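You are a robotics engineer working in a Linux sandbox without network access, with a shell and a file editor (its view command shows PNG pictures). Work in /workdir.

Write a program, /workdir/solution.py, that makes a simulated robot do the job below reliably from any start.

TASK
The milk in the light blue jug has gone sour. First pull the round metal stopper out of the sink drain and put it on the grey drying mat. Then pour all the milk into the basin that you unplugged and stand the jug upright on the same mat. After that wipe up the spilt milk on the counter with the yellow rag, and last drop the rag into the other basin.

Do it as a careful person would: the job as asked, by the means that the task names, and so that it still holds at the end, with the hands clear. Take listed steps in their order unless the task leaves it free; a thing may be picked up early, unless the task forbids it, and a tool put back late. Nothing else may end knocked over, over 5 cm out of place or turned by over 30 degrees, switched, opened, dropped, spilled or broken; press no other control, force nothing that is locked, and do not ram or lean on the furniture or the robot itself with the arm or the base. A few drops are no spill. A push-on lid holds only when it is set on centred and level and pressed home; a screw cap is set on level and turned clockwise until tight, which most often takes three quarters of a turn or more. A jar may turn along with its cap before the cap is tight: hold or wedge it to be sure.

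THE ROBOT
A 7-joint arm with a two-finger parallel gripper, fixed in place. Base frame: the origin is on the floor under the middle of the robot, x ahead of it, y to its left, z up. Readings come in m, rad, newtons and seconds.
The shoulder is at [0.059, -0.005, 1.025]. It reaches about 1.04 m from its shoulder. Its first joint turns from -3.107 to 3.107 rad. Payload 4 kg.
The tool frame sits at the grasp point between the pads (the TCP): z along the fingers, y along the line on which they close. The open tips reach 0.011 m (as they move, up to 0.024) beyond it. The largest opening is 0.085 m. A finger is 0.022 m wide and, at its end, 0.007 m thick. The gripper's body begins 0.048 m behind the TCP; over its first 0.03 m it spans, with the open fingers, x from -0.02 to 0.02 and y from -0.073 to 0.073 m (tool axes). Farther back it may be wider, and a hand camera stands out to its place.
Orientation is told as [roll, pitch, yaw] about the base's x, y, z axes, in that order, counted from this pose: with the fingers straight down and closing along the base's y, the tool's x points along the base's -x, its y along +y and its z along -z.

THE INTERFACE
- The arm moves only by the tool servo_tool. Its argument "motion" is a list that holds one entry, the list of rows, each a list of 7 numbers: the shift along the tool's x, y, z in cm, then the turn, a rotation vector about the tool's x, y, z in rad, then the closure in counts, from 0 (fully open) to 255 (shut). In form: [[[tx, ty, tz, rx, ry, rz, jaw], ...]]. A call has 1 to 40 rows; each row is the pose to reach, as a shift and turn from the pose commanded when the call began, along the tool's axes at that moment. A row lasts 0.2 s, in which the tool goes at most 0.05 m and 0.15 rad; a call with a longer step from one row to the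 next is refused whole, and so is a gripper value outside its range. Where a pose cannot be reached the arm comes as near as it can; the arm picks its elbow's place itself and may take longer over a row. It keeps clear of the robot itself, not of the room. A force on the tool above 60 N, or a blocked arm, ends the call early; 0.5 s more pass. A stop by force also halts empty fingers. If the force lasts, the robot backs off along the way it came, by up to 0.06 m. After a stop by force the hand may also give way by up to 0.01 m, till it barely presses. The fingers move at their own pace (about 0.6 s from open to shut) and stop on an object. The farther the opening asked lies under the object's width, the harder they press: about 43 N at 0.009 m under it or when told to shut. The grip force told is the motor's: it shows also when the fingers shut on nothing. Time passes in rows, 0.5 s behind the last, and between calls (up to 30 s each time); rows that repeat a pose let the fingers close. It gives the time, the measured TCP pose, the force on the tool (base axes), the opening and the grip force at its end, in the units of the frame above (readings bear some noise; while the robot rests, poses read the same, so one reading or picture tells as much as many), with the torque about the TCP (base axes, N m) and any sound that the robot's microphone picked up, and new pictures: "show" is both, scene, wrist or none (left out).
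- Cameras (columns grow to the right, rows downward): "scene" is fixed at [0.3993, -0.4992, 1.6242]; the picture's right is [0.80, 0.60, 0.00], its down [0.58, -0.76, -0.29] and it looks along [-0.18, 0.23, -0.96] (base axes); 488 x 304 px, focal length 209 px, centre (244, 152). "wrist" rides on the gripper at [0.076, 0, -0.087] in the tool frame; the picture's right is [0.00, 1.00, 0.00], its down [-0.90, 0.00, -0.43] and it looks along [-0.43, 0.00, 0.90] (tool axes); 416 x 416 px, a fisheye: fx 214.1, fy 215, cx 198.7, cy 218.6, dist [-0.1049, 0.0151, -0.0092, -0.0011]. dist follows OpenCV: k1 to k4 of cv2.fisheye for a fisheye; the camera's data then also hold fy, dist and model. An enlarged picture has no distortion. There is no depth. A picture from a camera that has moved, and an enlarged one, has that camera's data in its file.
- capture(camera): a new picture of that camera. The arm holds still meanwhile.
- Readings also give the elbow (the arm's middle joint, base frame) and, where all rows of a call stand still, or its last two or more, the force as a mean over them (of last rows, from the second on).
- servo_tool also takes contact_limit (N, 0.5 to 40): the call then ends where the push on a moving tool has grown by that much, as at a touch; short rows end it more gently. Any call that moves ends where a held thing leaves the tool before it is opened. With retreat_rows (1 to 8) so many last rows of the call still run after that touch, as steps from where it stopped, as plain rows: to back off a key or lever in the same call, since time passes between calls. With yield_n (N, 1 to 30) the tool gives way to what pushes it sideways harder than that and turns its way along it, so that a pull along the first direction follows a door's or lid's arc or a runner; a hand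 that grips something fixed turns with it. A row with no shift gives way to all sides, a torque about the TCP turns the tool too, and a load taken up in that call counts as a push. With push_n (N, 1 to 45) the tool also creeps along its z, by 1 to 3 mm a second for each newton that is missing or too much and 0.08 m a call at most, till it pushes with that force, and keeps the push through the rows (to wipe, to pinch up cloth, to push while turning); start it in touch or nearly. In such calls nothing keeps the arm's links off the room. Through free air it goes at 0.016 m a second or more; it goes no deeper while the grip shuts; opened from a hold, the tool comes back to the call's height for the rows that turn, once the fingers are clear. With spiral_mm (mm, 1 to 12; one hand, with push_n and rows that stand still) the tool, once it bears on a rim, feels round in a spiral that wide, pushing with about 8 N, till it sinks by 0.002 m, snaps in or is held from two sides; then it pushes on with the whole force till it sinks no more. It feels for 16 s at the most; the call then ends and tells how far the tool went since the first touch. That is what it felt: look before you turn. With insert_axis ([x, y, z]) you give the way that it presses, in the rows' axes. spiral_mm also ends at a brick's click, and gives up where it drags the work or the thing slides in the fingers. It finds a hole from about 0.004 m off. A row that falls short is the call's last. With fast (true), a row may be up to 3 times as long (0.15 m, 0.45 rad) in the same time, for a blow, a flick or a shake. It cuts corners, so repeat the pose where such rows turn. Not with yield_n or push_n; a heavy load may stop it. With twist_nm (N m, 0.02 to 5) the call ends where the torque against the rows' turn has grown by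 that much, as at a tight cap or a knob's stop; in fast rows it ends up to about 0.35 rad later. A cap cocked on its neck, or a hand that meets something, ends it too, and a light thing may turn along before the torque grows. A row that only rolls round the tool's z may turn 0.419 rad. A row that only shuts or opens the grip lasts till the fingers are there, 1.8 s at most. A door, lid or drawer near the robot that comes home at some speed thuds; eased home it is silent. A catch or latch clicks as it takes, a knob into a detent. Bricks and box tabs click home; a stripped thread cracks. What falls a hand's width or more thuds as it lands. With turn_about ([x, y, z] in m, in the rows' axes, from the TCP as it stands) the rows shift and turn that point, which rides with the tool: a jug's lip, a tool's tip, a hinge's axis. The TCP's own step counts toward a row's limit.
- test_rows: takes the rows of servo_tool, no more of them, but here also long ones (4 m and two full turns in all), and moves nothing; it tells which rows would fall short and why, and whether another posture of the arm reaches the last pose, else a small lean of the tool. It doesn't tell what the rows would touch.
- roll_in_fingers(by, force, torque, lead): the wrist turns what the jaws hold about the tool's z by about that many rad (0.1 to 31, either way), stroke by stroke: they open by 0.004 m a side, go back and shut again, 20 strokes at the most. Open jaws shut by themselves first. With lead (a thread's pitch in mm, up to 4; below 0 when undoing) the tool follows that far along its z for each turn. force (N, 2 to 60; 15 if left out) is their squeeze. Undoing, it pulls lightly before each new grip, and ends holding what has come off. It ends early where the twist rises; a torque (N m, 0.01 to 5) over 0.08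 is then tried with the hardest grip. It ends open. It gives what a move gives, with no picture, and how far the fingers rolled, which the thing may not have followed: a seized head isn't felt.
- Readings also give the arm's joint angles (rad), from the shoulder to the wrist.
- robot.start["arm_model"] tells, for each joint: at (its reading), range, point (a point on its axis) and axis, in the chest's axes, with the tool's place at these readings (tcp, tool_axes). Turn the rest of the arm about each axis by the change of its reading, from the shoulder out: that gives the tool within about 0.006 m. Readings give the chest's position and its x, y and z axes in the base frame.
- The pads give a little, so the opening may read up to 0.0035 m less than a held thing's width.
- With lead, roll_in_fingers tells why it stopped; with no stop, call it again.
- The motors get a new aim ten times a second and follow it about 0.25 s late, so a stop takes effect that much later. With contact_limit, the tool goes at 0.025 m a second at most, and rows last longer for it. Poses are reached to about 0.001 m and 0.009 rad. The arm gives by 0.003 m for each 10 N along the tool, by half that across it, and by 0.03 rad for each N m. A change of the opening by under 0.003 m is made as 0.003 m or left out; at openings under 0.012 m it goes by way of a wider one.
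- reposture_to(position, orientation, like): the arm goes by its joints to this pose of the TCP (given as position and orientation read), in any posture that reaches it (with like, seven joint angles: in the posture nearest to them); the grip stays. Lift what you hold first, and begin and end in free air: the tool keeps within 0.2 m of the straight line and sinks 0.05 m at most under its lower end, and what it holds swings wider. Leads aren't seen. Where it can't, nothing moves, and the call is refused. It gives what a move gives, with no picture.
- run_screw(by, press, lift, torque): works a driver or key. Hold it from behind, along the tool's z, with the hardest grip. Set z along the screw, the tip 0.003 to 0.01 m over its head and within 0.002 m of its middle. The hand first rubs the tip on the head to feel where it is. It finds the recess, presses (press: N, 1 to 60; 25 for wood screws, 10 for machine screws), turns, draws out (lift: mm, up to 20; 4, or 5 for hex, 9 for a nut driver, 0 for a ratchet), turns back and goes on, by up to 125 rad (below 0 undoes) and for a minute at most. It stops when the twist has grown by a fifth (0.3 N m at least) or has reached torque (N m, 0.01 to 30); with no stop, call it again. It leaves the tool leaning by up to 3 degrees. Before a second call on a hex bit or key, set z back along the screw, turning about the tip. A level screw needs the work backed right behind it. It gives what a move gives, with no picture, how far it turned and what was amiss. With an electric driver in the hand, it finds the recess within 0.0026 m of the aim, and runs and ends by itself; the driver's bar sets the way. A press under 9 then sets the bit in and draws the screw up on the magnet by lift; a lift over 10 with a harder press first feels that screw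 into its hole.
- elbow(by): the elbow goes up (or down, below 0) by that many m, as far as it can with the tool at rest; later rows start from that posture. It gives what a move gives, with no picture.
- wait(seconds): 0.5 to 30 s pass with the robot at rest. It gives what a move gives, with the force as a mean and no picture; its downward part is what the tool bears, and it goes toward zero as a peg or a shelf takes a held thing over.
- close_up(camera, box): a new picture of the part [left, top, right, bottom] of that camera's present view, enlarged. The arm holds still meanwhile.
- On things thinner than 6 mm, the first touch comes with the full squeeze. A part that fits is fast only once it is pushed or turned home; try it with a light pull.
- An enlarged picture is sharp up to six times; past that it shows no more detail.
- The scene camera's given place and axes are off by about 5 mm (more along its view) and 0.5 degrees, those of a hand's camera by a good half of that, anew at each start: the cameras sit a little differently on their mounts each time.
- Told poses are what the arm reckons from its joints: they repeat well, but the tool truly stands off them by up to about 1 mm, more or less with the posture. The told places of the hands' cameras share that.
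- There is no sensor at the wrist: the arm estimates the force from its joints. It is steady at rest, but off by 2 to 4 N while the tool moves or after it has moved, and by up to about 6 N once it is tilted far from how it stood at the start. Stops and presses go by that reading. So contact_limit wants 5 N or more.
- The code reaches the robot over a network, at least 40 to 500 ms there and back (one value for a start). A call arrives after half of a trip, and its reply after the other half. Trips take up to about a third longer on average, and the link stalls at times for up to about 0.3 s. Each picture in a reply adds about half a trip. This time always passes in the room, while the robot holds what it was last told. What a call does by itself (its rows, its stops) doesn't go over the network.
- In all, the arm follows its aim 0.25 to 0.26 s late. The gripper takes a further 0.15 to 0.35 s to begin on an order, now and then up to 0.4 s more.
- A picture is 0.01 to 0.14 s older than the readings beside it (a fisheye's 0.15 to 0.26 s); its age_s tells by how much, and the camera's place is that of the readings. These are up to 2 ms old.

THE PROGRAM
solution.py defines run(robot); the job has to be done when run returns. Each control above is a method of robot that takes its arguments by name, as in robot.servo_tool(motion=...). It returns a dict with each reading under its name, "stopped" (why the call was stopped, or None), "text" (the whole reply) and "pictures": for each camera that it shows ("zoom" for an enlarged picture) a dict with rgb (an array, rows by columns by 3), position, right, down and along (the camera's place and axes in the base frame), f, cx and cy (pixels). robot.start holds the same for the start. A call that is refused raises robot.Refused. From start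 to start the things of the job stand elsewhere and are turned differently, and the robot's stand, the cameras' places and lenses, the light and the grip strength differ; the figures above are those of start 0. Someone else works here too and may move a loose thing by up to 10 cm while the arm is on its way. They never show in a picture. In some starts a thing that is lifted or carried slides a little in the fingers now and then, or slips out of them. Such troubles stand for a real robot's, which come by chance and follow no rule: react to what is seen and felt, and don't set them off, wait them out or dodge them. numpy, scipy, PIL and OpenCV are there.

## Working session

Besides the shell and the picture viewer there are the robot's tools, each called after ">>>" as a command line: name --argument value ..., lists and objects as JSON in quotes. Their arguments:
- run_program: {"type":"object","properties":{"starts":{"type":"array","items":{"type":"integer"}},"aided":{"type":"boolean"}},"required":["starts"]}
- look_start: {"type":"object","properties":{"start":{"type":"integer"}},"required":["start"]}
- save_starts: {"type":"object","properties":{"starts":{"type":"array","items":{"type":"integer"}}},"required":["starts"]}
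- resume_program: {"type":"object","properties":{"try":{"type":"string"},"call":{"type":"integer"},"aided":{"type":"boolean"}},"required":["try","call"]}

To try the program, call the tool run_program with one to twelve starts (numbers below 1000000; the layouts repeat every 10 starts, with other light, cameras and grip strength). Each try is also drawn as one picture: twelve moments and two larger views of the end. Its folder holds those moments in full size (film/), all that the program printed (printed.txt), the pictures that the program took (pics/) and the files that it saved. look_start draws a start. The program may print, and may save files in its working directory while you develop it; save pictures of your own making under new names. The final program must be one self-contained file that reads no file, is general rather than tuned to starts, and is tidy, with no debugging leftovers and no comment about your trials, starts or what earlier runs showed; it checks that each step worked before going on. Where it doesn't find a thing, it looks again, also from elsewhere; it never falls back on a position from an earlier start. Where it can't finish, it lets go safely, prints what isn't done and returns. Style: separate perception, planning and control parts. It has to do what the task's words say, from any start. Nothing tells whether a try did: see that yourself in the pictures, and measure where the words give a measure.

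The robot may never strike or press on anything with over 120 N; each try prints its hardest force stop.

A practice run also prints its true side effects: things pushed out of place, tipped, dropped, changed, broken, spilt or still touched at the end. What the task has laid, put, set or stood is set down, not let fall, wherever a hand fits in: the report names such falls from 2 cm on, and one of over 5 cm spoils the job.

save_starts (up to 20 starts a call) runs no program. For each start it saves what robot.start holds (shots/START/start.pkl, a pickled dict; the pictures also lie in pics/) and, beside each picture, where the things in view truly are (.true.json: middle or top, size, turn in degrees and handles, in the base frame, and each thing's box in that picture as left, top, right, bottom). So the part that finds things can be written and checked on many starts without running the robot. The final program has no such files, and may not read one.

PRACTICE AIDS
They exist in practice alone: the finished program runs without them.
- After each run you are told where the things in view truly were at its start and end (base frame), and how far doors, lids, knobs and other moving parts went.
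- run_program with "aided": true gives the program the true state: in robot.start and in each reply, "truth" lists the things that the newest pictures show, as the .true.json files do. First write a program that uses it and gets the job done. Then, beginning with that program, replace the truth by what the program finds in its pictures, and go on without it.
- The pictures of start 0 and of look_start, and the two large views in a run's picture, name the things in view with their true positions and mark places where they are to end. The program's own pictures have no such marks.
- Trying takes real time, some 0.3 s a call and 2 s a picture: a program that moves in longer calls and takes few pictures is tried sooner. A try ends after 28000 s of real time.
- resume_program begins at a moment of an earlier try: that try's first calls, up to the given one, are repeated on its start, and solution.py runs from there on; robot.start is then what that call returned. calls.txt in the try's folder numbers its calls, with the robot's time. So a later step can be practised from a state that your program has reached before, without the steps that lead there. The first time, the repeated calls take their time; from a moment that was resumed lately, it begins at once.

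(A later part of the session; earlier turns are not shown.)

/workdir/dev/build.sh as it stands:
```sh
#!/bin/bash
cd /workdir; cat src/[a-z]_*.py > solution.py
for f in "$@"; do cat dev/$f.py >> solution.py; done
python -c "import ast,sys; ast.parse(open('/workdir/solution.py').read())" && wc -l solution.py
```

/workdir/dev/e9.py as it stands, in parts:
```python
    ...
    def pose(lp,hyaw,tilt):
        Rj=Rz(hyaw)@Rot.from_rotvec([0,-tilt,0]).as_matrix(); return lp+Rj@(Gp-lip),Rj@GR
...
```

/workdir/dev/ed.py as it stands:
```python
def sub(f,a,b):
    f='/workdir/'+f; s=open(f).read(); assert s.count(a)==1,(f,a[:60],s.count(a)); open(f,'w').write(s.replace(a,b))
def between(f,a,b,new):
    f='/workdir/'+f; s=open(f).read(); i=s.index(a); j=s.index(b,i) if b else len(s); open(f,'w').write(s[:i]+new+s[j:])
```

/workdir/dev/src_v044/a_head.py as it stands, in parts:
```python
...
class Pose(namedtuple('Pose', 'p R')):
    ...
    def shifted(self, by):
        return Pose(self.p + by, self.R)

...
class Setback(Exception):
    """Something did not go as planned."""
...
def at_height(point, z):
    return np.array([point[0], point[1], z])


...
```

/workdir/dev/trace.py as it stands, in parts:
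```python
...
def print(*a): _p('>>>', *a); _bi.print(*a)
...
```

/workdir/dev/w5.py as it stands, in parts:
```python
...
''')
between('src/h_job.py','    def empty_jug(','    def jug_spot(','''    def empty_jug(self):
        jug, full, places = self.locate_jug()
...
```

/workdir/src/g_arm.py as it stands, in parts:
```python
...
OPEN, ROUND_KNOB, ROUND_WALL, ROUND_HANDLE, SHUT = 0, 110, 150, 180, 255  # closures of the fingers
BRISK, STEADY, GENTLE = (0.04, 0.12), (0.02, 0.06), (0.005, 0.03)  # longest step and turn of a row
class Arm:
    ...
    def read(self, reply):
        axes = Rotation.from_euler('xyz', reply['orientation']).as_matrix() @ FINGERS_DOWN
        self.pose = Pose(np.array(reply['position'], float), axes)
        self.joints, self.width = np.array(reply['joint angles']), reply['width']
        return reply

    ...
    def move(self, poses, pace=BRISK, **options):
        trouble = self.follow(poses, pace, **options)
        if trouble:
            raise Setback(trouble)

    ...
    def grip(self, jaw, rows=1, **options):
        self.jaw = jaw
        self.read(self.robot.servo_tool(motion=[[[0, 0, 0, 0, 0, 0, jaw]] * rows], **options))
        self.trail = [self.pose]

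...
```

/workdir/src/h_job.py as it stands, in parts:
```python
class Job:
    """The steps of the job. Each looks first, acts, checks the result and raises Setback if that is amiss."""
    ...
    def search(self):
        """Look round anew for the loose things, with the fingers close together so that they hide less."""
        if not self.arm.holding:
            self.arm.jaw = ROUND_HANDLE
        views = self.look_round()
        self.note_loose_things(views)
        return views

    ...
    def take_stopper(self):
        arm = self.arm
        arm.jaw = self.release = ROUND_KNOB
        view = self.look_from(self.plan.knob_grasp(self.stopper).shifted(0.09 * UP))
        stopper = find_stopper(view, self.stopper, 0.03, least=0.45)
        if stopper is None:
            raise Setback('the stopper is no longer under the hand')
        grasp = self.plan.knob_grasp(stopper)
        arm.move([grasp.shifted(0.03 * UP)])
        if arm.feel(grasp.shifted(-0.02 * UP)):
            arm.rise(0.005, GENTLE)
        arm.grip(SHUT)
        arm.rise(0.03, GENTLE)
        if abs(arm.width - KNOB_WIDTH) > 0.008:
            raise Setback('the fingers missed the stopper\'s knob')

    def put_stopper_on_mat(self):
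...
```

>>> resume_program --try "051_start642811" --call 56 --aided true

```text
start 642811: the program ran to its end; ended at 112 s after 1 calls; force stops 0; side effects: drying mat is still touched; picture: runs/053_start642811/film.png
truly, at the start (base frame, m): sink stopper middle [0.617, 0.12, 0.742], turned 0.0 degrees; drying mat middle [0.646, 0.615, 0.917], turned -1.0 degrees; milk jug middle [0.239, 0.554, 0.975], turned 0.0 degrees; washing-up sink middle [0.617, 0.12, 0.811], turned 0.0 degrees; yellow rag middle [0.524, -0.076, 0.915], its own corners [[0.443, -0.104, 0.884], [0.598, -0.106, 0.881], [0.604, -0.047, 0.896], [0.448, -0.044, 0.894]], 47% lying open; disposer sink middle [0.617, -0.275, 0.824], turned 0.0 degrees
truly, at the end (base frame, m): sink stopper middle [0.547, 0.497, 0.935], turned 36.0 degrees; drying mat middle [0.646, 0.615, 0.917], turned -1.0 degrees; milk jug middle [0.239, 0.554, 0.975], turned 0.0 degrees; washing-up sink middle [0.617, 0.12, 0.811], turned 0.0 degrees; yellow rag middle [0.524, -0.076, 0.915], its own corners [[0.443, -0.104, 0.884], [0.598, -0.106, 0.881], [0.604, -0.047, 0.896], [0.448, -0.044, 0.894]], 47% lying open; disposer sink middle [0.617, -0.275, 0.824], turned 0.0 degrees; bamboo dish rack middle [0.659, 0.687, 1.046], turned -1.0 degrees; tall candle middle [0.848, 0.478, 1.021], turned -30.0 degrees; sponge caddy middle [0.877, 0.21, 0.967], turned 0.0 degrees; blue scrub pad middle [0.878, 0.208, 1.013]
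tool [0.5042, 0.4268, 0.9423] 0.0484 [-0.1, -0.3, 0.9] stopped in row 11: the force on the tool changed by as much as was asked; the commanded pose now lies on the row's line, as far along as the tool got
clock: 111.8
position: [0.5042, 0.4268, 0.9423]
orientation: [-0.002, 0.316, -2.382]
force: [-0.1, -0.3, 0.9]
wrist_torque: [0.05, 0.08, 0.21]
width: 0.0484
grasp_force: 0.5
joint angles: [0.66, 0.607, -0.175, 1.417, 0.147, 0.813, -0.112]
elbow: [0.252, 0.1422, 1.3709]
joints allow a turn about the tool's z of: [3.665, -3.665]
chest position: [0.0002, 0.0002, 1.0249]
chest axes: [[1.0, 0.0, 0.0], [0.0, 1.0, 0.0], [0.0, 0.0, 1.0]]
stopped in row 11: the force on the tool changed by as much as was asked; the commanded pose now lies on the row's line, as far along as the tool got
{'name': 'sink stopper', 'centre': [0.547, 0.497, 0.935], 'size': [0.078, 0.078, 0.033], 'yaw': 36.0, 'tilt': 0, 'foot_top_z': [0.919, 0.952], 'handles': [[0.547, 0.497, 0.945]]}
```

```bash
cd /workdir; dev/build.sh; cmp solution.py runs/051_start642811/solution.py && echo restored; ls runs | tail -3
```

```text
1597 solution.py
restored
051_start919188
052_start642811
053_start642811
```

```bash
cd /workdir; cat dev/trace.py; ls dev | tr '\n' ' '; grep -l "grip" runs/*/printed.txt | tail -20
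```

```text
# ---- development trace ----
import pickle as _pk, builtins as _bi, time as _time
_log = open('log.txt', 'w')
np.set_printoptions(precision=4, suppress=True, linewidth=220)
def _p(*a): _bi.print(*a, file=_log, flush=True)
def print(*a): _p('>>>', *a); _bi.print(*a)
_state = dict(n=0, truth=None, last=None)
_read = Arm.read
def _rd(self, reply):
    _state['last'] = reply
    return _read(self, reply)
Arm.read = _rd
def _picture(self):
    self.wait(0.5)
    d = self.robot.capture(camera='wrist'); _state['truth'] = d.get('truth')
    return d['pictures']['wrist']
Arm.picture = _picture
def _tr(name):
    for t in _state['truth'] or []:
        if t['name'] == name: return t
def _look(self):
    pic = self.arm.picture()
    view = View(pic, self.arm.pose, self.arm.width, self.white); view.pose = view.pose @ self.mount
    _state['n'] += 1
    _pk.dump(dict(pic=pic, p=self.arm.pose.p, R=self.arm.pose.R, w=self.arm.width, white=self.white, mount=tuple(self.mount), truth=_state['truth'], stage=list(_stack)), open('v%03d.pkl' % _state['n'], 'wb'))
    _p('   look', _state['n'])
    return view
Job.look = _look
_stack = []
def _wrapm(cls, name, post=None):
    f = getattr(cls, name)
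    def g(self, *a, **k):
        _stack.append(name); _p('#', name, 't', _state['last']['clock'])
        try: r = f(self, *a, **k)
        finally: _stack.pop()
        if post: post(self, r, *a)
        return r
    setattr(cls, name, g)
def _ft(self, r):
    _p('  mount', self.mount.p, turn_vector(self.mount.R), 'counter %.4f' % self.plan.counter, 'white', self.white, 'drains', self.drain, self.other_drain, 'inward %.1f' % np.degrees(self.plan.inward), 'spot', self.stopper_spot())
_wrapm(Job, 'find_things', _ft)
_wrapm(Job, 'note_loose_things', lambda s, r, v: _p('  jugs', s.jug_places, 'rag', s.rag))
_wrapm(Job, 'stopper_is_on_mat', lambda s, r: _p('  stopper', r, s.stopper, 'true', (_tr('sink stopper') or {}).get('centre')))
for _n in 'take_stopper put_stopper_on_mat turn_jug take_jug pour put_jug_on_mat take_rag wipe_up drop_rag get_clear locate_spills'.split(): _wrapm(Job, _n)
_wrapm(Job, 'locate_jug', lambda s, r: _p('  full', r[1]))
_wrapm(Job, 'rag_is_in_basin', lambda s, r: _p('  rag', r, s.rag))
def _wrapf(name, post):
    f = globals()[name]
    def g(*a, **k):
        r = f(*a, **k); post(r, *a, **k); return r
    globals()[name] = g
def _jug(r, view, pose, reaches=None, may_tilt=False):
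    if reaches is not None and reaches[0] not in (0.008,): return
    t = _tr('milk jug'); extra = ''
    if t:
        y = radians(t['yaw']); p = np.array(t['centre']) - 0.011 * heading(y); p[2] = t['foot_top_z'][0]
        extra = 'err %s yaw %.1f truetilt %s' % (np.round(upright(np.zeros(3), y).inverse().apply(r.pose.p - p) * 1000, 1), np.degrees(wrap(r.pose.yaw - y)), t['tilt'])
    _p('  jugfit', r.pose.p, 'yaw %.1f tilt %.1f q %.2f' % (np.degrees(r.pose.yaw), np.degrees(r.pose.tilt), r.quality), extra)
def _held(r, view, jug, tool):
    _jug(r, view, jug); g = r.pose.inverse() @ tool
    _p('  HELD az %.0f pitch %.0f' % (np.degrees(bearing(g.R[:, 2])), -np.degrees(math.asin(g.R[2, 2]))), g.p, 'q %.2f' % r.quality)
_wrapf('fit_held_jug', _held); _wrapf('refine_jug', _jug); _wrapf('fit_standing_jug', _jug)
_wrapf('find_drains', lambda r, *a: _p('  drains', [(d.point, round(d.roundness,2), round(d.shine,2)) for d in r]))
_wrapf('find_stopper', lambda r, *a, **k: _p('  find_stopper', r))
_wrapf('find_rag', lambda r, *a: _p('  find_rag', None if r is None else (r.mean(0), len(r)), 'true', (_tr('yellow rag') or {}).get('centre')))
_wrapf('find_spill', lambda r, v, g, p: _p('  puddles', [(len(x), x.mean(0)) for x in p], 'find_spill', None if r is None else (r.mean(0).round(3), round(len(r) * g.cell ** 2 * 1e4, 1))))
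_wrapf('milk_left', lambda r, *a: _p('  milk_left', [(x.mean(0).round(3), len(x)) for x in r]))
_wrapf('darkening', lambda r, *a: _p('  darkening %.3f' % r))
_follow = Arm.follow
def _fl(self, poses, pace, **k):
    r = _follow(self, poses, pace, **k); d = _state['last']
    _p('    mv', k or '', d['position'], 'F', d['force'], 'w', d['width'], 'q', np.round(self.joints, 2).tolist(), (r or '')[:70])
    return r
Arm.follow = _fl
_grip = Arm.grip
def _gr(self, jaw, *a, **k):
    _grip(self, jaw, *a, **k); d = _state['last']; _p('    grip', jaw, k or '', d['position'], 'F', d['force'], 'w', d['width'], 'g', d['grasp_force'], d['stopped'] or '')
Arm.grip = _gr
_rp = Arm.reposture
def _rpo(self, pose, joints):
    q = self.joints; _rp(self, pose, joints); _p('    REPOSTURE', q.round(2), '->', self.joints.round(2))
Arm.reposture = _rpo
build.sh c1.py cal.pkl chk.py ds.py e1.py e10.py e2.py e3.py e4.py e5.py e6.py e7.py e8.py e9.py ed.py faults.py k1.py k2.py k3.py k4.py k5.py k6.py k7.py lg.sh lib0.py lint.py m1.py m2.py mont.py pv.py rp.py solution_v024.py solution_v044.py solution_v050.py solution_v051.py src_v024 src_v044 t1.py t10.py t11.py t12.py t13.py t14.py t15.py t16.py t17.py t18.py t19.py t2.py t20.py t21.py t22.py t23.py t24.py t25.py t26.py t27.py t28.py t29.py t3.py t30.py t31.py t32.py t4.py t5.py t6.py t7.py t8.py t9.py table.py trace.py u1.py u2.py u3.py u4.py u5.py w1.py w10.py w2.py w3.py w4.py w5.py w6.py w7.py w8.py w9.py x1.py x10.py x11.py x12.py x13.py x14.py x2.py x3.py x4.py x5.py x6.py x7.py x8.py x9.py runs/005_start7/printed.txt
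runs/006_start17/printed.txt
runs/006_start4/printed.txt
runs/006_start7/printed.txt
runs/027_start90212/printed.txt
```

```bash
cd /workdir; ls runs/*/log.txt | wc -l; python - <<'E'
import glob,re
ws=[]
for f in sorted(glob.glob('/workdir/runs/*/log.txt')):
    L=open(f).read().split('\n'); stage=None
    for i,l in enumerate(L):
        if l.startswith('#'): stage=l.split()[1]
        if stage=='turn_jug' and l.strip().startswith('grip 255'):
            m=re.search(r' w ([-\d.]+)',l); n=re.search(r' w ([-\d.]+)',L[i+1])
            ws.append((f.split('/')[3],float(m.group(1)),float(n.group(1)) if n else None))
print(len(ws))
import collections
print(sorted(collections.Counter(w[1] for w in ws).items()))
print(sorted(collections.Counter(w[2] for w in ws if w[2] is not None).items()))
print([w for w in ws if w[1]<0.002 or w[1]>0.007])
E
grep -h "grip 255" runs/*/log.txt | grep -o " w [-0-9.]*" | sort | uniq -c | head -30; cat dev/faults.py; for i in 10 11 12 13 14; do echo "--- x$i"; cat dev/x$i.py; done
```

```text
97
100
[(0.0059, 1), (0.006, 2), (0.0061, 1), (0.0063, 1), (0.0065, 2), (0.0067, 5), (0.0068, 5), (0.007, 1), (0.0072, 4), (0.0073, 6), (0.0075, 5), (0.0076, 12), (0.0077, 6), (0.0079, 4), (0.008, 9), (0.0081, 8), (0.0082, 2), (0.0083, 5), (0.0084, 8), (0.0085, 3), (0.0088, 4), (0.0108, 1), (0.0112, 3), (0.0115, 1), (0.012, 1)]
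[(0.0059, 1), (0.006, 2), (0.0061, 1), (0.0064, 2), (0.0065, 4), (0.0066, 1), (0.0067, 3), (0.0068, 3), (0.007, 1), (0.0071, 4), (0.0072, 6), (0.0073, 5), (0.0074, 1), (0.0075, 2), (0.0076, 7), (0.0077, 4), (0.0079, 6), (0.008, 9), (0.0081, 9), (0.0083, 7), (0.0084, 5), (0.0085, 3), (0.0088, 5), (0.0089, 1), (0.0092, 2), (0.0099, 1), (0.0101, 1), (0.0104, 2), (0.0107, 1), (0.0115, 1)]
[('015_start21', 0.0072, 0.0072), ('017_start31', 0.0072, 0.0072), ('017_start32', 0.0076, 0.0076), ('017_start33', 0.008, 0.0088), ('017_start34', 0.0082, 0.007), ('017_start35', 0.012, 0.0115), ('017_start36', 0.0088, 0.0084), ('017_start36', 0.0076, 0.0072), ('017_start36', 0.0084, 0.0084), ('017_start36', 0.0088, 0.0088), ('017_start36', 0.0088, 0.0088), ('017_start38', 0.0085, 0.0085), ('017_start38', 0.0075, 0.0071), ('017_start39', 0.0076, 0.0071), ('017_start39', 0.008, 0.0088), ('018_start30', 0.0073, 0.0073), ('018_start30', 0.0076, 0.0073), ('018_start31', 0.0077, 0.0077), ('018_start35', 0.0115, 0.0107), ('018_start36', 0.0084, 0.0092), ('018_start38', 0.0085, 0.0085), ('018_start38', 0.0082, 0.0075), ('018_start39', 0.008, 0.0071), ('018_start39', 0.008, 0.008), ('019_start40', 0.0076, 0.0076), ('019_start40', 0.0084, 0.0076), ('019_start41', 0.0076, 0.008), ('019_start42', 0.0073, 0.008), ('019_start43', 0.0075, 0.0084), ('019_start44', 0.0076, 0.0071), ('019_start45', 0.0112, 0.0104), ('019_start46', 0.0088, 0.0084), ('019_start48', 0.008, 0.008), ('019_start48', 0.0084, 0.008), ('019_start49', 0.0077, 0.0077), ('020_start40', 0.0076, 0.0072), ('020_start40', 0.008, 0.0072), ('020_start41', 0.0076, 0.008), ('020_start42', 0.0073, 0.008), ('020_start43', 0.0075, 0.0081), ('020_start48', 0.008, 0.008), ('020_start48', 0.0084, 0.0076), ('021_start40', 0.0076, 0.0076), ('021_start40',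 0.008, 0.0076), ('021_start42', 0.0073, 0.0073), ('021_start45', 0.0112, 0.0104), ('021_start49', 0.0077, 0.0077), ('022_start45', 0.0108, 0.0101), ('022_start46', 0.0084, 0.0092), ('023_start51', 0.0072, 0.0076), ('023_start52', 0.0079, 0.0079), ('023_start54', 0.0079, 0.0079), ('023_start55', 0.0112, 0.0099), ('023_start56', 0.0079, 0.0083), ('023_start58', 0.0085, 0.0085), ('023_start58', 0.008, 0.0075), ('023_start59', 0.0077, 0.0077), ('038_start56', 0.0083, 0.0083), ('038_start56', 0.0076, 0.0079), ('038_start56', 0.0072, 0.0072), ('038_start59', 0.0077, 0.0079), ('038_start90212', 0.0075, 0.0083), ('042_start59', 0.0077, 0.0079), ('042_start59', 0.0084, 0.0084), ('046_start802269', 0.0081, 0.0088), ('046_start802269', 0.0081, 0.0081), ('046_start802269', 0.0081, 0.0081), ('046_start802269', 0.0081, 0.0081), ('047_start379936', 0.0079, 0.0079), ('047_start59', 0.0084, 0.0089), ('047_start802269', 0.0073, 0.0073), ('047_start802269', 0.0083, 0.0083), ('048_start480047', 0.0083, 0.0083), ('048_start480047', 0.0083, 0.0083), ('048_start613370', 0.0076, 0.008), ('048_start802269', 0.0073, 0.0073), ('049_start802269', 0.0081, 0.0083), ('049_start802269', 0.0081, 0.0081), ('049_start802269', 0.0081, 0.0081), ('049_start802269', 0.0075, 0.0081), ('049_start802269', 0.0081, 0.0081), ('049_start802269', 0.0083, 0.0081)]
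      5  w 0.0
      1  w 0.0044
      1  w 0.0058
      1  w 0.0059
      2  w 0.006
      1  w 0.0061
      1  w 0.0063
      2  w 0.0065
      5  w 0.0067
      5  w 0.0068
      1  w 0.007
      4  w 0.0072
      6  w 0.0073
      6  w 0.0075
     17  w 0.0076
      7  w 0.0077
      6  w 0.0079
     17  w 0.008
      9  w 0.0081
      3  w 0.0082
     11  w 0.0083
     16  w 0.0084
      5  w 0.0085
      1  w 0.0086
     20  w 0.0088
      4  w 0.0089
      2  w 0.009
      2  w 0.0091
      2  w 0.0092
      1  w 0.0095


# ---- development faults ----
_KEYS = {0: (0.38, -0.493), 2: (0.451, -0.493), 3: (0.717, 0.02), 4: (0.451, -0.423), 5: (0.617, 0.22), 6: (0.38, -0.423), 7: (0.617, -0.08), 1: (0.617, 0.12), 9: (0.567, -0.13)}
def _fault(name):
    f = _state.get('faults', [])
    for x in f:
        if x[0] == name:
            f.remove(x); _p('!!! FAULT', x); return x[1] if len(x) > 1 else True
def _drop(arm, jaw=0):
    keep = arm.jaw
    arm.read(arm.robot.servo_tool(motion=[[[0, 0, 0, 0, 0, 0, jaw]] * 4]))
    arm.wait(1.0)
    arm.read(arm.robot.servo_tool(motion=[[[0, 0, 0, 0, 0, 0, keep]]]))
    _p('   dropped at', arm.pose.p, 'width', arm.width)
_init = Job.__init__
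def _in(self, robot):
    _init(self, robot)
    c = [t['centre'] for t in robot.start['truth'] if t['name'] == 'washing-up sink'][0]
    k = min(_KEYS, key=lambda k: apart(_KEYS[k], c))
    _state['faults'] = list(_TABLE.get(k, [])); _p('layout', k, 'faults', _state['faults'])
Job.__init__ = _in
_carry = Job.carry_rag
def _cr(self, goal):
    share = _fault('rag_to_spill' if _stack[-1] == 'wipe_up' else 'rag_to_basin')
    if share:
        way = self.plan.rag_way(self.arm.pose.p, goal.p, self.stopper_spot())
        self.arm.move(way[:max(1, int(share * len(way)))]); _drop(self.arm); self.rag = at_height(way[min(len(way) - 1, int(share * len(way)) + 3)].p, self.plan.counter)
        raise Setback('injected: the held thing left the tool')
    _carry(self, goal)
Job.carry_rag = _cr
_wiping = Planner.wiping
_move = Arm.move
def _mv(self, poses, pace=BRISK, **k):
    if 'push_n' in k and _fault('rag_wiping'):
        _move(self, poses[:3], pace, **k); self.rise(0.06); _drop(self); raise Setback('injected: the held thing left the tool')
    _move(self, poses, pace, **k)
Arm.move = _mv
_check = Job.check_grip
def _cg(self, grip):
    if _stack[-1] == 'take_jug' and _fault('jug_lift'):
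        _drop(self.arm, ROUND_HANDLE)
    if _stack[-1] == 'take_jug' and _fault('jug_lift_out'):
        self.arm.grip(ROUND_HANDLE); self.arm.wait(1); raise Setback('injected: the held thing left the tool')
    if _stack[-1] == 'pour' and _fault('jug_basin'): raise Setback('injected: the jug has swung')
    if _stack[-1] == 'put_jug_on_mat' and _fault('jug_mat'): raise Setback('injected: the jug has swung')
    return _check(self, grip)
Job.check_grip = _cg
_locate = Job.locate_jug
def _lj(self):
    a = _fault('jug_mem')
    if a: self.jug_places = [p + 0.1 * heading(a) for p in self.jug_places]
    jug, full = _locate(self)
    a = _fault('jug_moved')
    if a:
        jug = jug.shifted(a[1] * heading(self.plan.inward + a[0])); self.jug_places = [jug.p]
    return jug, full
Job.locate_jug = _lj
_takerag = Job.take_rag
def _tr2(self):
    a = _fault('rag_mem')
    if a: self.rag = self.rag + 0.1 * heading(self.plan.inward + a)
    _takerag(self)
Job.take_rag = _tr2
_put = Job.put_stopper_on_mat
def _ps(self):
    h = _fault('stopper_basin')
    if h:
        self.stopper = self.stopper_spot()
        self.arm.move([self.arm.pose.shifted(h[0] * UP + h[1] * heading(self.plan.inward + 1.57))]); _drop(self.arm, ROUND_KNOB); raise Setback('injected: the held thing left the tool')
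    _put(self)
Job.put_stopper_on_mat = _ps
--- x10


import re
L={0:((.502,.153),(.38,-.493),-45,(.538,-.084),(.625,-.191)),1:((.239,.554),(.617,.12),0,(.478,.458),(.623,.436)),2:((.549,.107),(.451,-.493),-45,(.644,-.06),(.736,-.165)),
3:((.312,.562),(.717,.02),0,(.536,.424),(.682,.416)),4:((.52,.197),(.451,-.422),-45,(.631,-.126),(.72,-.23)),5:((.224,.686),(.617,.22),0,(.54,.552),(.685,.546)),
6:((.405,.192),(.38,-.422),-45,(.533,-.094),(.623,-.212)),7:((.225,.475),(.617,-.08),0,(.438,.341),(.572,.323)),8:((.276,.624),(.617,.12),0,(.449,.501),(.595,.491)),9:((.215,.422),(.567,-.13),0,(.439,.275),(.579,.265))}
def rows_of(arm, poses):
    steps = [arm.pose.inverse() @ pose for pose in poses]
    return [np.r_[100 * s.p, turn_vector(s.R)].tolist() + [arm.jaw] for s in steps]
def run(robot):
    job = Job(robot); arm, plan = job.arm, job.plan; arm.jaw = ROUND_HANDLE; G = HANDLE_GRIP
    plan.counter = 0.915
    for k in (0, 2, 4, 6, 1, 3, 5, 7, 8, 9):
        jp, dr, inw, st, sp = L[k]; plan.inward = radians(inw); drain = np.r_[dr, .745]; bad = []; n = 0
        for off, dy in [((0, 0), d) for d in (0, -5, 5)] + [(0.09 * heading(radians(inw + a))[:2], 0) for a in (0, 45, 90, 135, 180)] + [(0.04 * heading(radians(inw - 90))[:2], 0)]:
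            place = np.r_[np.add(jp, off), .915]
            if dy == 0: job.look_down(place + 0.1 * UP + 0.06 * UP, 0.21) if False else job.travel(plan.perch(plan.azimuth(place)))
            jug = upright(place, plan.handiest_yaw(place) + radians(dy))
            over, before, at = plan.handle_approach(jug)
            look = plan.looking(place + 0.1 * UP, 0.21)
            dep, arr = plan.transit(look, over)
            way = [j @ G for j in plan.jug_to_basin(jug.shifted(0.015 * UP), drain, np.r_[st, .935])]
            jm = plan.jug_on_mat(np.r_[sp, .919], G)
            parts = dict(look=[look], go=dep[:1] + dep[1:][::3] + arr[::3] + [over], take=[before, at], carry=subdivide(at, way, 0.12, 0.5), pour=[plan.pouring(drain, t) @ G for t in (20, 55, 85, 115, 55, 20, 0)],
                         mat=[leaning(jm.shifted(0.055 * UP)) @ G, leaning(jm.shifted(0.022 * UP)) @ G, jm @ G], off=plan.handle_approach(jm)[1::-1])
            names = [nm + str(i) for nm, p in parts.items() for i in range(len(p))]; poses = sum(parts.values(), [])
            try: r = robot.test_rows(motion=[rows_of(arm, poses)])
            except robot.Refused as e: bad.append(str(e)[:60]); continue
            m = re.search(r'\(row (\d+): ([^;]*); short by ([\d.]+) m and ([\d.]+)', r['text']); n += 1
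            if m: bad.append('%s%+d y%d %s %s %s/%s' % (np.round(100 * np.array(off)).astype(int), dy, np.degrees(wrap(jug.yaw - plan.azimuth(place))), names[int(m.group(1)) - 1], m.group(2)[-14:], m.group(3), m.group(4)))
        print(k, n, bad)
--- x11


MAST_DISTANCE = -1.0
_gc = Job.get_clear
def _gc2(self, *a, **k):
    global MAST_DISTANCE
    MAST_DISTANCE = 0.125
    _gc(self, *a, **k)
Job.get_clear = _gc2
--- x12


import base64, zlib, pickle
ST = pickle.loads(zlib.decompress(base64.b64decode('eJztnU3IJtlVx59KO4maLExIhohCFhIZNA4Igi7EhkwwmiZZRGJIQMLMpPUNmelJerqNESMBzSQNDQHzBDe6kODOjyzcN25cirhRiBBXJggm+IG40dj9flbV/Tjn3Huq7q16fz9C5n2qzj0f/39VPVX1ds98/vu+ev91h1M+d3zm4RtefOX+nXu37x4fPn3n/suf+uyzH3vxlbu3n335/kv3PvH83bvPf/b48PWvvvj8S8/fPX7l+PCp05jH//z4vc9+6vaTLa/79Z87PvjSF48fPD5z68bD4eePH/jAB973vcec/t+tw73jC899/9997Zn/ePDef7t5fO1x3MOnXn5S8njyuodv+tjd2y++cufVe3fvv3jvcbaTpx6+4c7Hz8p+5Xjr8IXjc8MLx7Pkw60bXzievGFa8OSNYbkHz739O5/80g/84m9/+OZvvukzP/jUH77t0Yff8ed//bU7J4+Oj3efvOXkrU8ynzx9mffWjdeOJz/64LlfuvWff//Jf/3ed2/+wT/+6Y/86m/dvjm89Csvv+tDdx790L//+C88++Xbj97/Dy/82Xcf7/+/Bx997W/fdvLone/5tTf/13vu3Pz9b77jX37qJ05ufv3p933524/3P6nz2uNBP3PyiXu3j5GK55P8jDTJm/7kwZduHg6fv3n4o4+fZn2s/N3nP3EnkfPxDG//59/7jTf/8P/8083vfPh/P/3HX/zmo19+6Xc/+rG/+Nb56lfunTz2Or36XZ/777+8/5N/c/Nn3/jqh2781bcfPffO9/7Y8evnq2+8/Py9cO37v/Hkf6+dTvTCT48Pht+JHAwP3v2RT984AAAAAAAAAAAAAAAAAAAAAAAAAAAAAAAAAAAAAAAAAAAAAAAAAAAAAAAAAAAAAAAAAAAAAAAAAAAAAAAAAAAAAAAAAAAAAAAAAAAAAAAAAAAAAAAAAAAAAAAAAAAAAAAAAAAAAAAAAAAAAAAAAAAAAAAAAAAAAAAAAAAAAAAAAAAAAAAAAAAAAAAAAAAAAAAAAAAAAAAAAAAAAAAAAAAAAAAAAAAAAAAAAAAAAAAAAAAAAAAAAAAAAAAAAAAAAAAAAAAAAAAAAAAAAAAAAAAAAAAAAAAAAAAAAAAAAAAAAAAAAAAAAAAAAAAAAAAAAAAAAAAAAAAAAAAAAAAAAAAAAAAAAAAAAAAAAAAAAAAAAAAAAAAAAAAAAAAAAAAAAAAAAAAAAAAAAAAAAAAAAAAAAAAAAAAAAAAAAAAAAAAAAAAAAAAAAAAAAAAAAAAAAAAAAGyU4TGtewB/hktadwKuDBNadwNuDHNaNwQ+BMbi7U6IOYu3eyDuLN5unpSxmLt1cs7i7ZbJO4u320VyFnM3i8JavN0kGmfxdpPorMXb7aF0Fms3h9ZZvN0YemOxdlNYjMXbLWF0Fm83g9lZvN0IBc7i7SYochZrN0CZs1jbP4XOYm33lDqLtb1T7CzWdk65s1jbNxXOYm3X1DiLtT2Ds3sFZ3cLzu4VnN0tWLtXcHan1BiLtR1TZyzOdkulsTjbLbXOYm2vVDuLtZ2Cs3sFZ/cKzu4VjN0t+LpXcHanYOxewdm9grN7BWf3Cs7uFZzdKzi7V3B2t+DsXsHZvYKzewVn9wrO7hWc3Ss4u1dwdq/g7F7B2d2Cs7sFZ3cLzu4WnN0tGLtbcHa34Ox+wdr9grP7BWd3DM7umSeO4eyOwdkdg7F7Bmd3DM7uF6zdLTi7W3B2t+DsbsHZ3YK1uwVn9wvO7hec3S84u2Mwds/gKwAAAAAAAAAAAAAAAAAAAKzJV585/+F47/jCw6devffKndvHk7ecvPXW4QvHk6e/ePzg8Zlbw/u/8eR/rx1P3vvg3R/59I2mHQMAAAAAAAAAAAAAAAAAAAA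AAAAAAAAAAAAAAAAAAAAAAAAAAAAAAAAAAAAAAAAAAAAAAAAAAAAAAAAAAAAAAAAAAAAAAAAAAAAAAAAAAAAAAAAAAAAAAFw7hqF1B6BjMFq1Q2cHSQOrRr0wiJPtHUmA7Qo0DNfT3YuZ9+vsNbX2amrF5Tgd0Llw19Nb5dhCTOfKDYohFSN0PGEceWxZmYuAXodXzygmcW5sWaShBrWzPQ/uZW3PMwbUWzuMWKJDH3TXnZqI7nCzdonmPMk2qb4yLdHZUmitLU7QDdk+d+isMLH6pF2kNSOq+/yiTrfp7CF7xMoT9TS09PRS2mpPMxpJ9a02dhbTSgTxybTMoe0ae0ra2lxM6nBu5638Ti0IUR0QdX11x1yI+YT9XaeUV5lgk5i0vrUFsfcXyDBLkXO24Wlr9bba2fa+y97GzsnZpmB/8mHC3J8L2ruD8QZFRilA3d8yyBfP+dW35u1MqzfKBd7K+dyyLYXFW6VAHf6eT74BMNwiiKF9OKs8oq8i5VTCzC3PW82vspRBylfP6wybfZumek6tPfDP9/furSZG+Q52nZM3XUV7GFZf0jRZFkPfniJE7+wKs2aqqC8x6pGELJ2et/ohlTqsdBTnGnIYSXFCjs79ltYqppQjRB0ufq5pWE2mI71xqpGkHK3O22pr5WNzvH/FQ7jitDWNpCjR5rzVH33CbtU5ItTypdhb/dGarT0OWG7oitsBYUzR2mbO5q8QVYerKFpwxiw2d64NdZvRkKsdiRSTxas6KxxI6amHCZn9QulJxFKTZztRdJrMMNksy7CutUI50bl4QM70IGayzdC5GoV3Zd4Gh2aq9OiTrmUfSrwVGrY4G2xVtm1BaW04Zj4i3BQXYvxR37QDqqGHcNPkc2xJiZjLnrf2duYR8pZM1bWdtXsb9TpcIJ+ziT2Kls1oLyJiivmGMCi7wNCyB8aZpInUz7OpnWLDBSgPNqsOsZh0vvUf3G0zpa6j85nEx43cbk3bNq4uJcKdsphj9HM0Jplt/ZNW7e2QGf9qs9LYbIC+dT0jb4Un9XQTwxRFsdnG4u6L0beajNNMrRJGPM4KUdQ2TqmoNdta3Hw5crdGXYqzLGetdQT56JQrzTeXtl6DxVsxQPRNk8XQvBaXQ0/hbOo7qYmz3taWZlHlKMfDW8OQ9Q17YDgUFWek+VIVZljaWzGg4rrSl7WW01YMKL0eT51d+DZZ2r8fa+V+LNYWyTIE2CbQICWXy3t4vzIG56T9ckhsSYTKkYQmpRnkA1Aq4dl5DfqOS78ojcZWaZPqIDumorwU4NW/L1UjKQ54u7NV1tq/CxX1pQC3/p3RTxQ+sulVSa6IUjWKNGh6UTxi0lcu4PJzYftLkDVu9GPwCm28Pet9sGBBa0VzI9syCQLjUjKMtxQOsATSzBlVprpEA6bnxFLeKpYnnEtOHQ4ZzhmpWTjAUsRnmu+PDJ1cMRva4myttXpvg9hZRCzhdEOsYt/eRvsVRoqKYvyaLbZWl2GyNxoYRmSFiJfry9pIx2KA4pakyNkCYbQp5DC5ncut5e2uzKjPeMOBc8mIQBWTsQVqqTPIUYpEdb02QG64WJa8jTHqes9kkIMUaWpabUL9SCl59ZYWCmbIYJtSzmFrtBU2XaT9FeesUTFbCpNzpSl6wySLGFD02FMkmS2FKaI0RW/IDduHLjDVqpkxhVyjPqA75I4tQw/zz0aK+lbk8A3Qd9kUuWNxqJksFitVvkglFTlsAUUq9IfYsqy82T+bLfaSYrwUYN/fIWLHsvRq21TYu1YkEYvITZS02Rap4flG3Vu6CuxNy1nkKpOtpsf33JqmXPaZGVmV4uBmsb5rbZqrDakqiqJXq2IZdH2vybjJRMdqZw9e5mrb1qaZfNIXidSc5pjuNCdclogE4eEuprgarNpVneq2RLOc+jLhoLMck8/GdEszaynWcb7llGx1KLpWpwozausEF7AwiVqn1Qk7CjvOtjyPKLQy8EPRd0VCXaH5/vC+6SJA1fPqRG70LhuVxo8KZPdRdCJZtzydppDYiKXnBshPgLK1YoYC8j1X51KUMfaRC2yE/eF+HplfXka+5fpkmkJyJ9qGWyF4m1kYi7DKbvGjtIS6+WiYsFuVphWJb1uh53hAiYlqO4pLZNMI4ihO7G6dzXubWhLfXyC7xY7SIvlUgjjmr6SuyBiUWBDfW+yjwQ/PXEpvc/vk9Y1Jf1/Gw+M7S02Mv35O9lpYIZNML1RsefHqdUg+mkaDE/uKRL/Mo3SjqkYqnVqnyOLCtesRvh9Na5LYI4orqK5yQ2+mItlVQotU9StXJnHyxEMjOxTSirJr3DDYqch2KHeodF0Dhuh3Xjww3KwRVlZdNMPgpWKScUpZn9gycVUf6PSIb9bIqpFdMkNhoVwknlOWJ1w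kremGuQ5h7ykVVKKqZBe80NqYL6KcKoiarxFWdMXcjOzeyI6cpDrd817oLBSLJNLK2kxX5ON7IzdjSiClnkrdc07o/NM0k0gsShP5eTPI45tfLmrjQm8zPRQjDJdXZhjdamZl7BLFu4LE5ryWat0zIqty5B+0jC/F08VzGvaKyVqdzqrAuSu5DhQFFY9a0eQZYRRZtkl0LK3SOlcmT0nZFqR6mXBpPoUAO3M2+h2oVVrjyVV8Uj7leiFemFCjgEG2DVDomCrwMPuuG21Ot5CuJq7IDylrYJSuc0ayjIfTaT39HA+KRSRaEKop1uTHlERQSrYRJjPNfpTFniqS0Dnmre2kTTfu6m1WqM0xHclq7UxNi7WGW7Zc6wZvI69XUzrsgUDkyQ5R7qiDSWuHadBBWSvfvJO3u7M2PY/dWiHo4rPZW6F9q7e5eTOltka5s5MbpOSCearpR10xcQCzt/Hd+7M2ucNmbTIquWhUW6yTncC0KrlbU6x7JmdLKkZCGRZbFRgglslOY1yY2719a2UFIkJFpVO4Ga6aF5fiDeNoVuozbw5ZgahOUekUbp4GT1YF1dPr7APJa025Y+uLVy6OKEBUprhyGTujy2eLhCRFE4nLrdnD5YUrq1CVlcaf7BVkn31OxxasMihoSlCQf762YGUdyrrS9En3IgvVsZlViUUm/UwpykqcLTWv8EAtijD7fF9WtXls8vE2uirrbfH0cpLCGq3Q6yKEzd3Kijb3KLMgtsrP2t16a5FGCJnv05t09o9UfGqVk7OF3sb2mCsviWqoUPZMLin3kD3h0sxy6rsvViEx5UV8Ok0PJquFVEgX7ixKrl1jba9IiPwCRZqSXjywaSu0G9knZCipqkjhqkU+XkxT1ks1NmWlfmN7pAypnZk1cgZvObLx+SSlrVSTFH4ssLZhxaBhjuSutMLRTz5y5ntVjazuZKSA9/NuWvTIZIpJozuySZMRiR2TFekKS4iSjU8mkIst8hyVEV0gmdBWJB2S2jPenq6wjCzZ+MTyuk6KyYk+ZJ8v3Yokg1LLx1uTNZYSJr8gsra2kVI0ohtHtBZJWZtcPtmciqpSJdt1fkGwsL6RUhSa196i5EqEXs2zJyuPPilfoxgRZdEs8GikAsUMFQ2nsqfMGm3JRV/YeX7ftoSgYsNifDLOp0EN8gTlwiUFChNOtuRjh+n9+jJfb2LD+fBMVq8OdQgTFOuW1CdSSB2pylaPrYKyC98W9SS7K1ZNtmvQe6sJqxlf27wULOX07NFCmUj6b6CxAvNShc6G39NOGLxVOtvU2osOnNKYrC15cTXZ5tK03H8uUpHQu8sWCM7G9cirGdu6mLP689bi7LatTb3bn4mT0CqjZHTzcs6qvdW0oLS/c4bsW8qIK/N5Eypmkyw2iuytydnNWBttNW+rxttEqUwOr4G0s8xj9GmW6tSZaK96Zw+G61T+8HCbSFE3NoIlx3K9elJobTRaLpT21m8iZelxTaF+dvp+ibVqc1bnbZBhtGJxsYQxsvXl8bsk0arRWYW3YYLxguW1yg+Sblw5f3+ITtkmS+4yZ/InVz/ZR/u2dYQdFRprHcwvUw2ZDszOdm9tqk03a6dLWitkH2gz1s5Jdllu7WhnZEFrgawDBVFXtwjrNm4lNZVorGBtzMd4bv+ZBOqs3cyLxmSTS1obf6OznlSl1p5/m11E9m1teqbI4EpjM2nCzZPIulkMpCbLR89epvZ91iYnih/SdmcTvweIWGvI6cC8K5W1szG6tjY9UPgLn+mSkrvjGNPAumlMBG2kx7raMxwOk38j6TqtlpBxKWnC6Y9+3rrMUUTS2/jzfXT9Gn0WXRxMzg7hdluZzpyNzJJoKtFv8/4zZORN2VBoTJ/WJr3NRM1iV+vUFp1TN+1FqTPD5HmwD2s13ibHTrfvP5ejswprzW9jJpe8PpyNXGvnbSWGz95Qew9mTCeIKztb9qatN2tFb2UZ4kmdezSEStoqnM0/CQq1V3wDK1QJtJh2phEiltOvf+0dsu6oC9NlrLW8lbpYteLLdbFM3tsia53fZaiyKTtTrJ1ssK4vPOOLkOtkve3CWlVQubOz1YeIJJrFRe8qK5HqzBuK/BwelfkJVrd23py9SMxa5VdL4SHhgvG8TfkYebQvK+jOVTM1ygZjl9+d9+ht5MXMtF2VtZ6nbck37XyvtlT0QBaWJDKYi5eiviYLxmrfxzU5ay+bGmb7SvMcRG+D3YEuyyuh9XbyQXS2/YP5Kbme4k2mwuMT5ytH1hdNsRSSt7Oo802dzJB39tyiVHzmverltnzlcHndOFakghkP4xtPtyzashqbs6njNrZTUzrspHiQQqSak2lEZy82LdqylrQXl8fgEAuOLcsaH60dLbgqYpspb2e7Z2Yv2bKWnA2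zkzZq7JB3fvkBahG7THh5/mG8cRoxTzP6/3o0yoomiM5K3nbur3wEJqY8zLWZ7g6uSGf/WKnnZCO5QKO1uuQt0Xo7/zzeNv0xHPriUFjTWg9nt+6t9po8/zzaFlMgXO4mhUrUMmvnn+WLduUsSzMIZ9R8hvRgoeuXn720UObxcXbz1h6ki2Xa28gjY8Zah6/by2SKsExU3LOIhbGwbXkr9DifIjXXbOKxAucba7W4MkAKyzqruD3WWdvLG5o0klZxb+NRl7umErgc4dokkrOJN2x2a12mWhSxxYi3iZiLyPnR7SGCPkWm3HgUq7XRJVUjLY2iRWXExEp/a6sznGaxW3sYLr7hMzFdoulRjBiPGnjs91hbj87ayJmfdb+b8aaojj8hYJojHLuf0TPWTqYIB85au+IEBhTGHvLejjIkDuO5SsYWHdGctYf4ZSoRexq+8hQ6dM5mT7yxHgfNnNaT2PGkV1k7PSWna5NnrrGLyjmUVXR1UlGjAZWzGgUplE+unfQ2Ncd0zHJvXSfKltFGptYXWaufzVUHg7VCkgpv13HWQqyf6XiqSS8X1B1ThYw6LLY29bbZ0kNh+8WYKkbG001arokD47pnP9udrfW2jbWm62Qwm9Va+WFZ3406cNruIXH2RtfO85Rba1xRj6HN6GiqQZVHvEk3fePzQzFsyPXwTC02r6nF0GlEifgbxehbHVmay50a+XR9j2ycNKd3drS9xtoGGE+TYLrZ4vjo8W1SJV0vQs9hTxFXc3lGe3p/yThDfRgmxJgt1ls7Fmi2U9OSypbD7F8fkpokm2MbPoZoj/7EJezsH8PEpEiyVIl4cV1DowYkX+ZDWq3dpLd6ZzNPhJGoxNpE2ni02JAmeJh+x6dnkSttCu1oYXRyZd5a01e6aQht18lZsiWUrXSEydkKa0u8WsjalLfKYtPE9kVrYZ2s0tpYxlwdVU+ab1vJW2WhMG3RwlW4HK3olUVcGou1KXFsksvRyX4r3enX3IJjVrQ2ol7y+zctjaUzzbmXOxZ3ScmYBdZebDFYW/geRd+4JvGGKZpSOG2DLaOY0Nr0ywBlb7mDTAiWUm+ZwhGz3mY2JKyt8jZ/mCmCw4B8wW1QfPCmvY2JJoi+gLX5O7NkuHRkdElK1NJBprLkBRO/Cmu8FczShOpW90q83ZoxZiqovY3kyTwdikpr7MkdfTu1tm6ImQqCQjlrs3JqduYNuvhxumcv1qY1rUwadS/80s2IViGqYGzGQ3nxYSvvjGOSmZWMZggz5s/jWmtHMaKtZ7GJFjRLt0D0hUJ999FXidE66ZIWQc/Ptnx+jWPz/yag4qlo1EL64/oMietmdWPWe1dNZC7hpGaptedlZsV03YZPwTkFVmDUqKexmqqqemU92ZyM3kbls8Vqhi0YOl6Ay15XNHYmZb5gUVNWa2dVZtV01sZ6sPTsTXpY5fqqshc/azo8/xDsya3RWzt9kIq9YbQr1NTa7LArFL74UdPj+adge/J1i83a/FNBcHuWC0pvWI+KWZ0qi87mtQy2F7xcGkanrbrxxD55/Urkna18IWUprYkSs4Vpbd7qhhXefCoyrEE7Z4fzeyfJNa21F3KXOnvai/qkSzUzdPOeSnB2wRu8KzmzrsXbSsVeLgiXWhxW9Z/vQZVjScThlmtS65ZR9XHYotZKPdQm8eghN9qCDap0rHI2k8fT2dRbb2MaX+TJluxPIaRV9WSUyVqjK6lypiTOuByz1fXFAENryTCjtba3mYl6hhzm/PKiHqwdkt2HN0PahKk9S5i7+Iv2okUtfT1Ipl1sNPSXy7WUt2v8CqVsVUNn89ZebjP0lworMVb9fKsLW5nGzmbPx/EWdX8e1l7eAzV/fKlicpC2dTb8JUsQqs+YryRYe5ViD94eWrw/Cc6W2Z55sCGnUEpn8da5mmL1WZJaVkjr5+z2rW33tjMtZntrW3w9LUCrIdInSrGz6RPObO5erG0yRVJNu7CKp6Rr6W1P1l4+ehjf9CV/SyvWE63dsMP6Z3Pvwl6njDZLibWmRuACJ2stWezWbvmsbYePtcYkRm8V/wHGbmnZt9KVyae50tbDw2ytxtsuX131+PvimS3hJ2WG+Gwmb4eL+zphjioVlqH1xUZhy/TjzDG7s9flKah503prR8+8quVpQ66FtR30rJBzvMnB2SX/KE039NC10VrdUldnOxDJTBddaxSNaVzuiNnaDlSy0kXPKkVDgSsMsVvbg04bRGetYdUS1uJtCSpBi14XFhTEW09Ugtqvxt7W4q0djaCD9Q4q5wbWroVC0qm0tXYUWou3RuzC1rphtjSfDlLoZT0Xt9YM23oxXRM6aiWNIGSVD3EBvPO1oJ9O0sg61jnh88eRsxlb0EsfGTQquhpRlyyasgWdtJFBp6K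jEXWpYhkb0UkbSbRCujlRlyiWsRl9dJFCL6WTE3VpIgkhjpfQWivcE0ICR6VVVrgn7PIPuvWAq9IKK9wT9v511w5nqceSx6r4Fzxw2sbx13nlimdHy+I6bQ93lWeZly85DFv++yLL4SxxmHvxmvHasKy6CcV9i6aKX3OW1nZFZ/F2QhtdHauWtrB7XFV1+iu4lV3AKZ6aWpT1qxtpBA6OCh/S98LLFo62Aq7O2n4f7VY50cx1x1dLk6hepTP9XGeclTQp6lU729G1pamMTsV9m9oLTUV0Ku7e1y5oK6BP9SU62z6N5XMpv1RzVVM1KBv00FI8n/qLtVcx1vpFgxbaaufUwHINbpVqrWqVc/HN0O+1wUWoGuHcnLO1vH+8VNqCs228bVS2/V9Bd/Rt1b5tI7ap2lYhR9dW7tw2Y5OiLfXxc2z11o1Ttqi5ojzzpV5urdJ8DauXXVscN3PqcNXQMPrK5VbUxs2aanxl1I+/arEVlakxonhtOuX6rFd3ZV0qqxV3m826LmvVXVeVmmLFnUqJV2eduqtqUlWseLGcepesqUid/OWrFcl3yHpy1KpftV5OvztW0MJJeo802QI7YxUpXJR3SCJU2BVrCeGge3UKRY0dsZoM9bJXZ9AU2Q1riuAm/7IsoHIL1lXATf1lcVe5BWvP76b+sjir3IL1p3dTf1FcRW5Ci+Hd5F8UR5Gb0GZ0N/mXxE3jNrSa3E3/JXHSuA3txvYzYDE2/e/prBi7Ye21qJ+xHU3HdnNgKepHbEfjsd08WAaPEVvRfGw3FxbAZ8JGdDC3mxHueE3YhC7mdrNi1JtTms3Sy9guPoS9uSTZJg0HH6Z/47bOhGRvLkm2SLu5wyw1JuS6c0myOXy0q6ns1E22PZckW8NHuqrCPu3k+/PIsTGclKuq7NRQvsPa9ZvDSbe60l4tDfPHnbq81RM2pUpEv9pePc3/mkjVsNUDNqVSQ7fibl3N/wZQec76+ZpSp6Bjdbe+hnjmRhO2o1JAt/IHR2/ny0vTuUzYjEr9/OqH1lY+hk63NBuwHXXy1dQ9zO9jw5Q1zRWvdRqwPY0Gjyb089bpr/9tmkZzRzPGkhb3V0/dhM1pM7clbXGHlVQN2AFtBrflLe6xiqoBe6DJ4NbMpU1WUTVhB7SYuyR1aZ/l1EzYA03mLkpe0mTBmmwPm6LF4IX5S7osjqoasAvsctUPXlyhsFm5lLL+pijVYoWafu2KhXTFt0WpFuvUdGvYTN2EPdBi8MpChS0bqZqwB1rMXV2rsOm6olujyeDV1Qq7rim5OZoM7lGwsPHygpui1dw+Ncu7jyfPFtsSlTq0KO04QSx1rtaWqNWhSWnHGSKZ04W2RaUMbSov5+0sWeWIralQoUXZaPG6ZJO8yRpbpFSEBkWT9avTySU2SYOx3YV3SJjJvl1Wn3wB9V1SJrNvmVUHX0J9p5yRzBtn1dGXMcAra5h566w3+kIO+KXdmbNPWGd0RwsGY17ln5/ZIUWKLlbE3Igm3JpzN5QIukiFokaWyLkjFp7eR/1EHwXLpZQ7wyypZ2qrNzXZgyVVsm0Cq6R+ic3W1KXf1a8CVJg19cprNeZw9ZNHei/9emYZDaqlnzUxb6g64fVgARVqlRcbqs9wTfDWoU74sIOgo7p01wpfJaqEjzXgnO6akRHQnMoZx18xXENjz0hK65OnOQtIthm8FPG1wzHVdcZJEy83HO6Gx5muN7HfhZWkccIp16b/G4eORH7VWZDE749EuSSBC1zUqfZkcLg95oSdMz/rypI4wIunBRirWpyjKZyxaa5EqlzfAHwVqLK2oa8gc3ZZLlzr5ZJ1CdYujJOvxlT4ujx+xur/+CW2VjEVPRvmZKwy11IDXx9WstaSirPVi7OXRFKM3sIaZ6/v72AXJCtprbPK79mFR7zWDHGLq50dpFRcgxdnOHvyPRwufTpYvmfFP9uRtR0WxukXeDEP8bU5S3mLr12wuK0Y24zlLsz42gFL2Iut3SD+qZeD7R4a+iJz+p7u1pysnK/9kn58EU3dl6tfff35D8d7xxfuP/v/kFkEWQ==')))
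_J = Job.__init__
def _ji(self, robot):
    _J(self, robot); p = self.plan
    p.counter, p.inward = ST['counter'], radians(-45)
    self.mount, self.white, self.drain, self.other_drain, self.mat, self.stone = Pose(*ST['mount']), ST['white'], ST['drain'], ST['other'], ST['mat'], ST['stone']
    self.grid = self.counter_grid(0.004); self.stopper = np.array([0.644, -0.06, 0.935]); self.surveys = 1
    self.jug_places = [np.array([0.549, 0.107, p.counter])]; self.release = ROUND_HANDLE; self.arm.jaw = SHUT
Job.__init__ = _ji
Job.find_things = lambda self: None
def _rest(self):
    old = placing(hand_axes(radians(95), radians(30)), 0.007 * UP, HANDLE_BAR)
    Job.unplug = lambda self: None
    self.pour(old); self.put_jug_on_mat(old)
Job.unplug = _rest
--- x13


# ---- development: drag the jug towards the robot first ----
_ej = Job.empty_jug
_flag = []
_fp = free_places
def _empty(self):
    global free_places
    if not _flag:
        _flag.append(1)
        old = list(self.jug_places)
        jug, _, _ = self.locate_jug()
        az = self.plan.azimuth(jug.p); r = apart(jug.p, self.plan.shoulder)
        noslide = r < 0.445 and self.plan.inward > -0.3 and self.white[0] / self.white[2] > _CAST
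        by = 0.025 if noslide else min(0.09, r - 0.385)
        goal = upright(jug.p - by * heading(az), jug.yaw - 0.5)
        _p('DRAG', by, 'noslide', noslide, self.white)
        am, (over, *stroke) = self.plan.jug_turn(jug, goal, 0.0)
        self.turn_jug(jug, over, stroke)
        self.jug_places = old
        if noslide:
            free_places = lambda view, jug: []
            hj = Planner.handy_jug
            def h(s, jug, places):
                g = upright(jug.p, s.azimuth(jug.p) - radians(165))
                return None if gap(jug, g)[1] < radians(3) else g
            Planner.handy_jug = h
    _ej(self)
Job.empty_jug = _empty
_CAST = 0
_prog = progress
def progress(here, poses):
    n = _prog(here, poses)
    if n < len(poses): _p('    progress', n, 'of', len(poses), _state['last']['stopped'])
    return n
--- x14


# ---- development: jug near the robot, and too little room asked for at first ----
_ej = Job.empty_jug
_flag = []
def _empty(self):
    if not _flag:
        _flag.append(1)
        jug, _, _ = self.locate_jug()
        place = jug.p - 0.025 * heading(self.plan.azimuth(jug.p))
        goal = upright(place, self.plan.azimuth(place) - radians(167))
        for _ in range(3):
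            am, (over, *stroke) = self.plan.jug_turn(jug, goal, 0.03)
            self.turn_jug(jug, over, stroke)
            jug, _, _ = self.locate_jug()
            if gap(jug, goal)[1] < 0.06: break
        self.plan.room = 0.0
    _p('ROOM', self.plan.room)
    _ej(self)
Job.empty_jug = _empty
```

```bash
cd /workdir/dev; python - <<'E'
from ed import *
sub('src/h_job.py',"""        arm.grip(SHUT)
        arm.move(stroke[1:], STEADY)
""","""        arm.grip(SHUT)
        if not arm.holding:
            raise Setback('the fingers missed the jug\\'s wall')
        arm.move(stroke[1:], STEADY)
""")
E
cat > x15.py <<'E'


# ---- development: the first stroke is aimed beside the jug ----
_tj = Job.turn_jug
_flag = []
def _turn(self, jug, over, stroke):
    if not _flag:
        _flag.append(1)
        out = at_height(stroke[0].p - jug.p, 0); out = 0.06 * out / np.linalg.norm(out)
        stroke = [pose.shifted(out) for pose in stroke]
        _p('!!! aimed beside the jug')
    _tj(self, jug, over, stroke)
Job.turn_jug = _turn
E
./build.sh trace x15
```

```text
1696 solution.py
```

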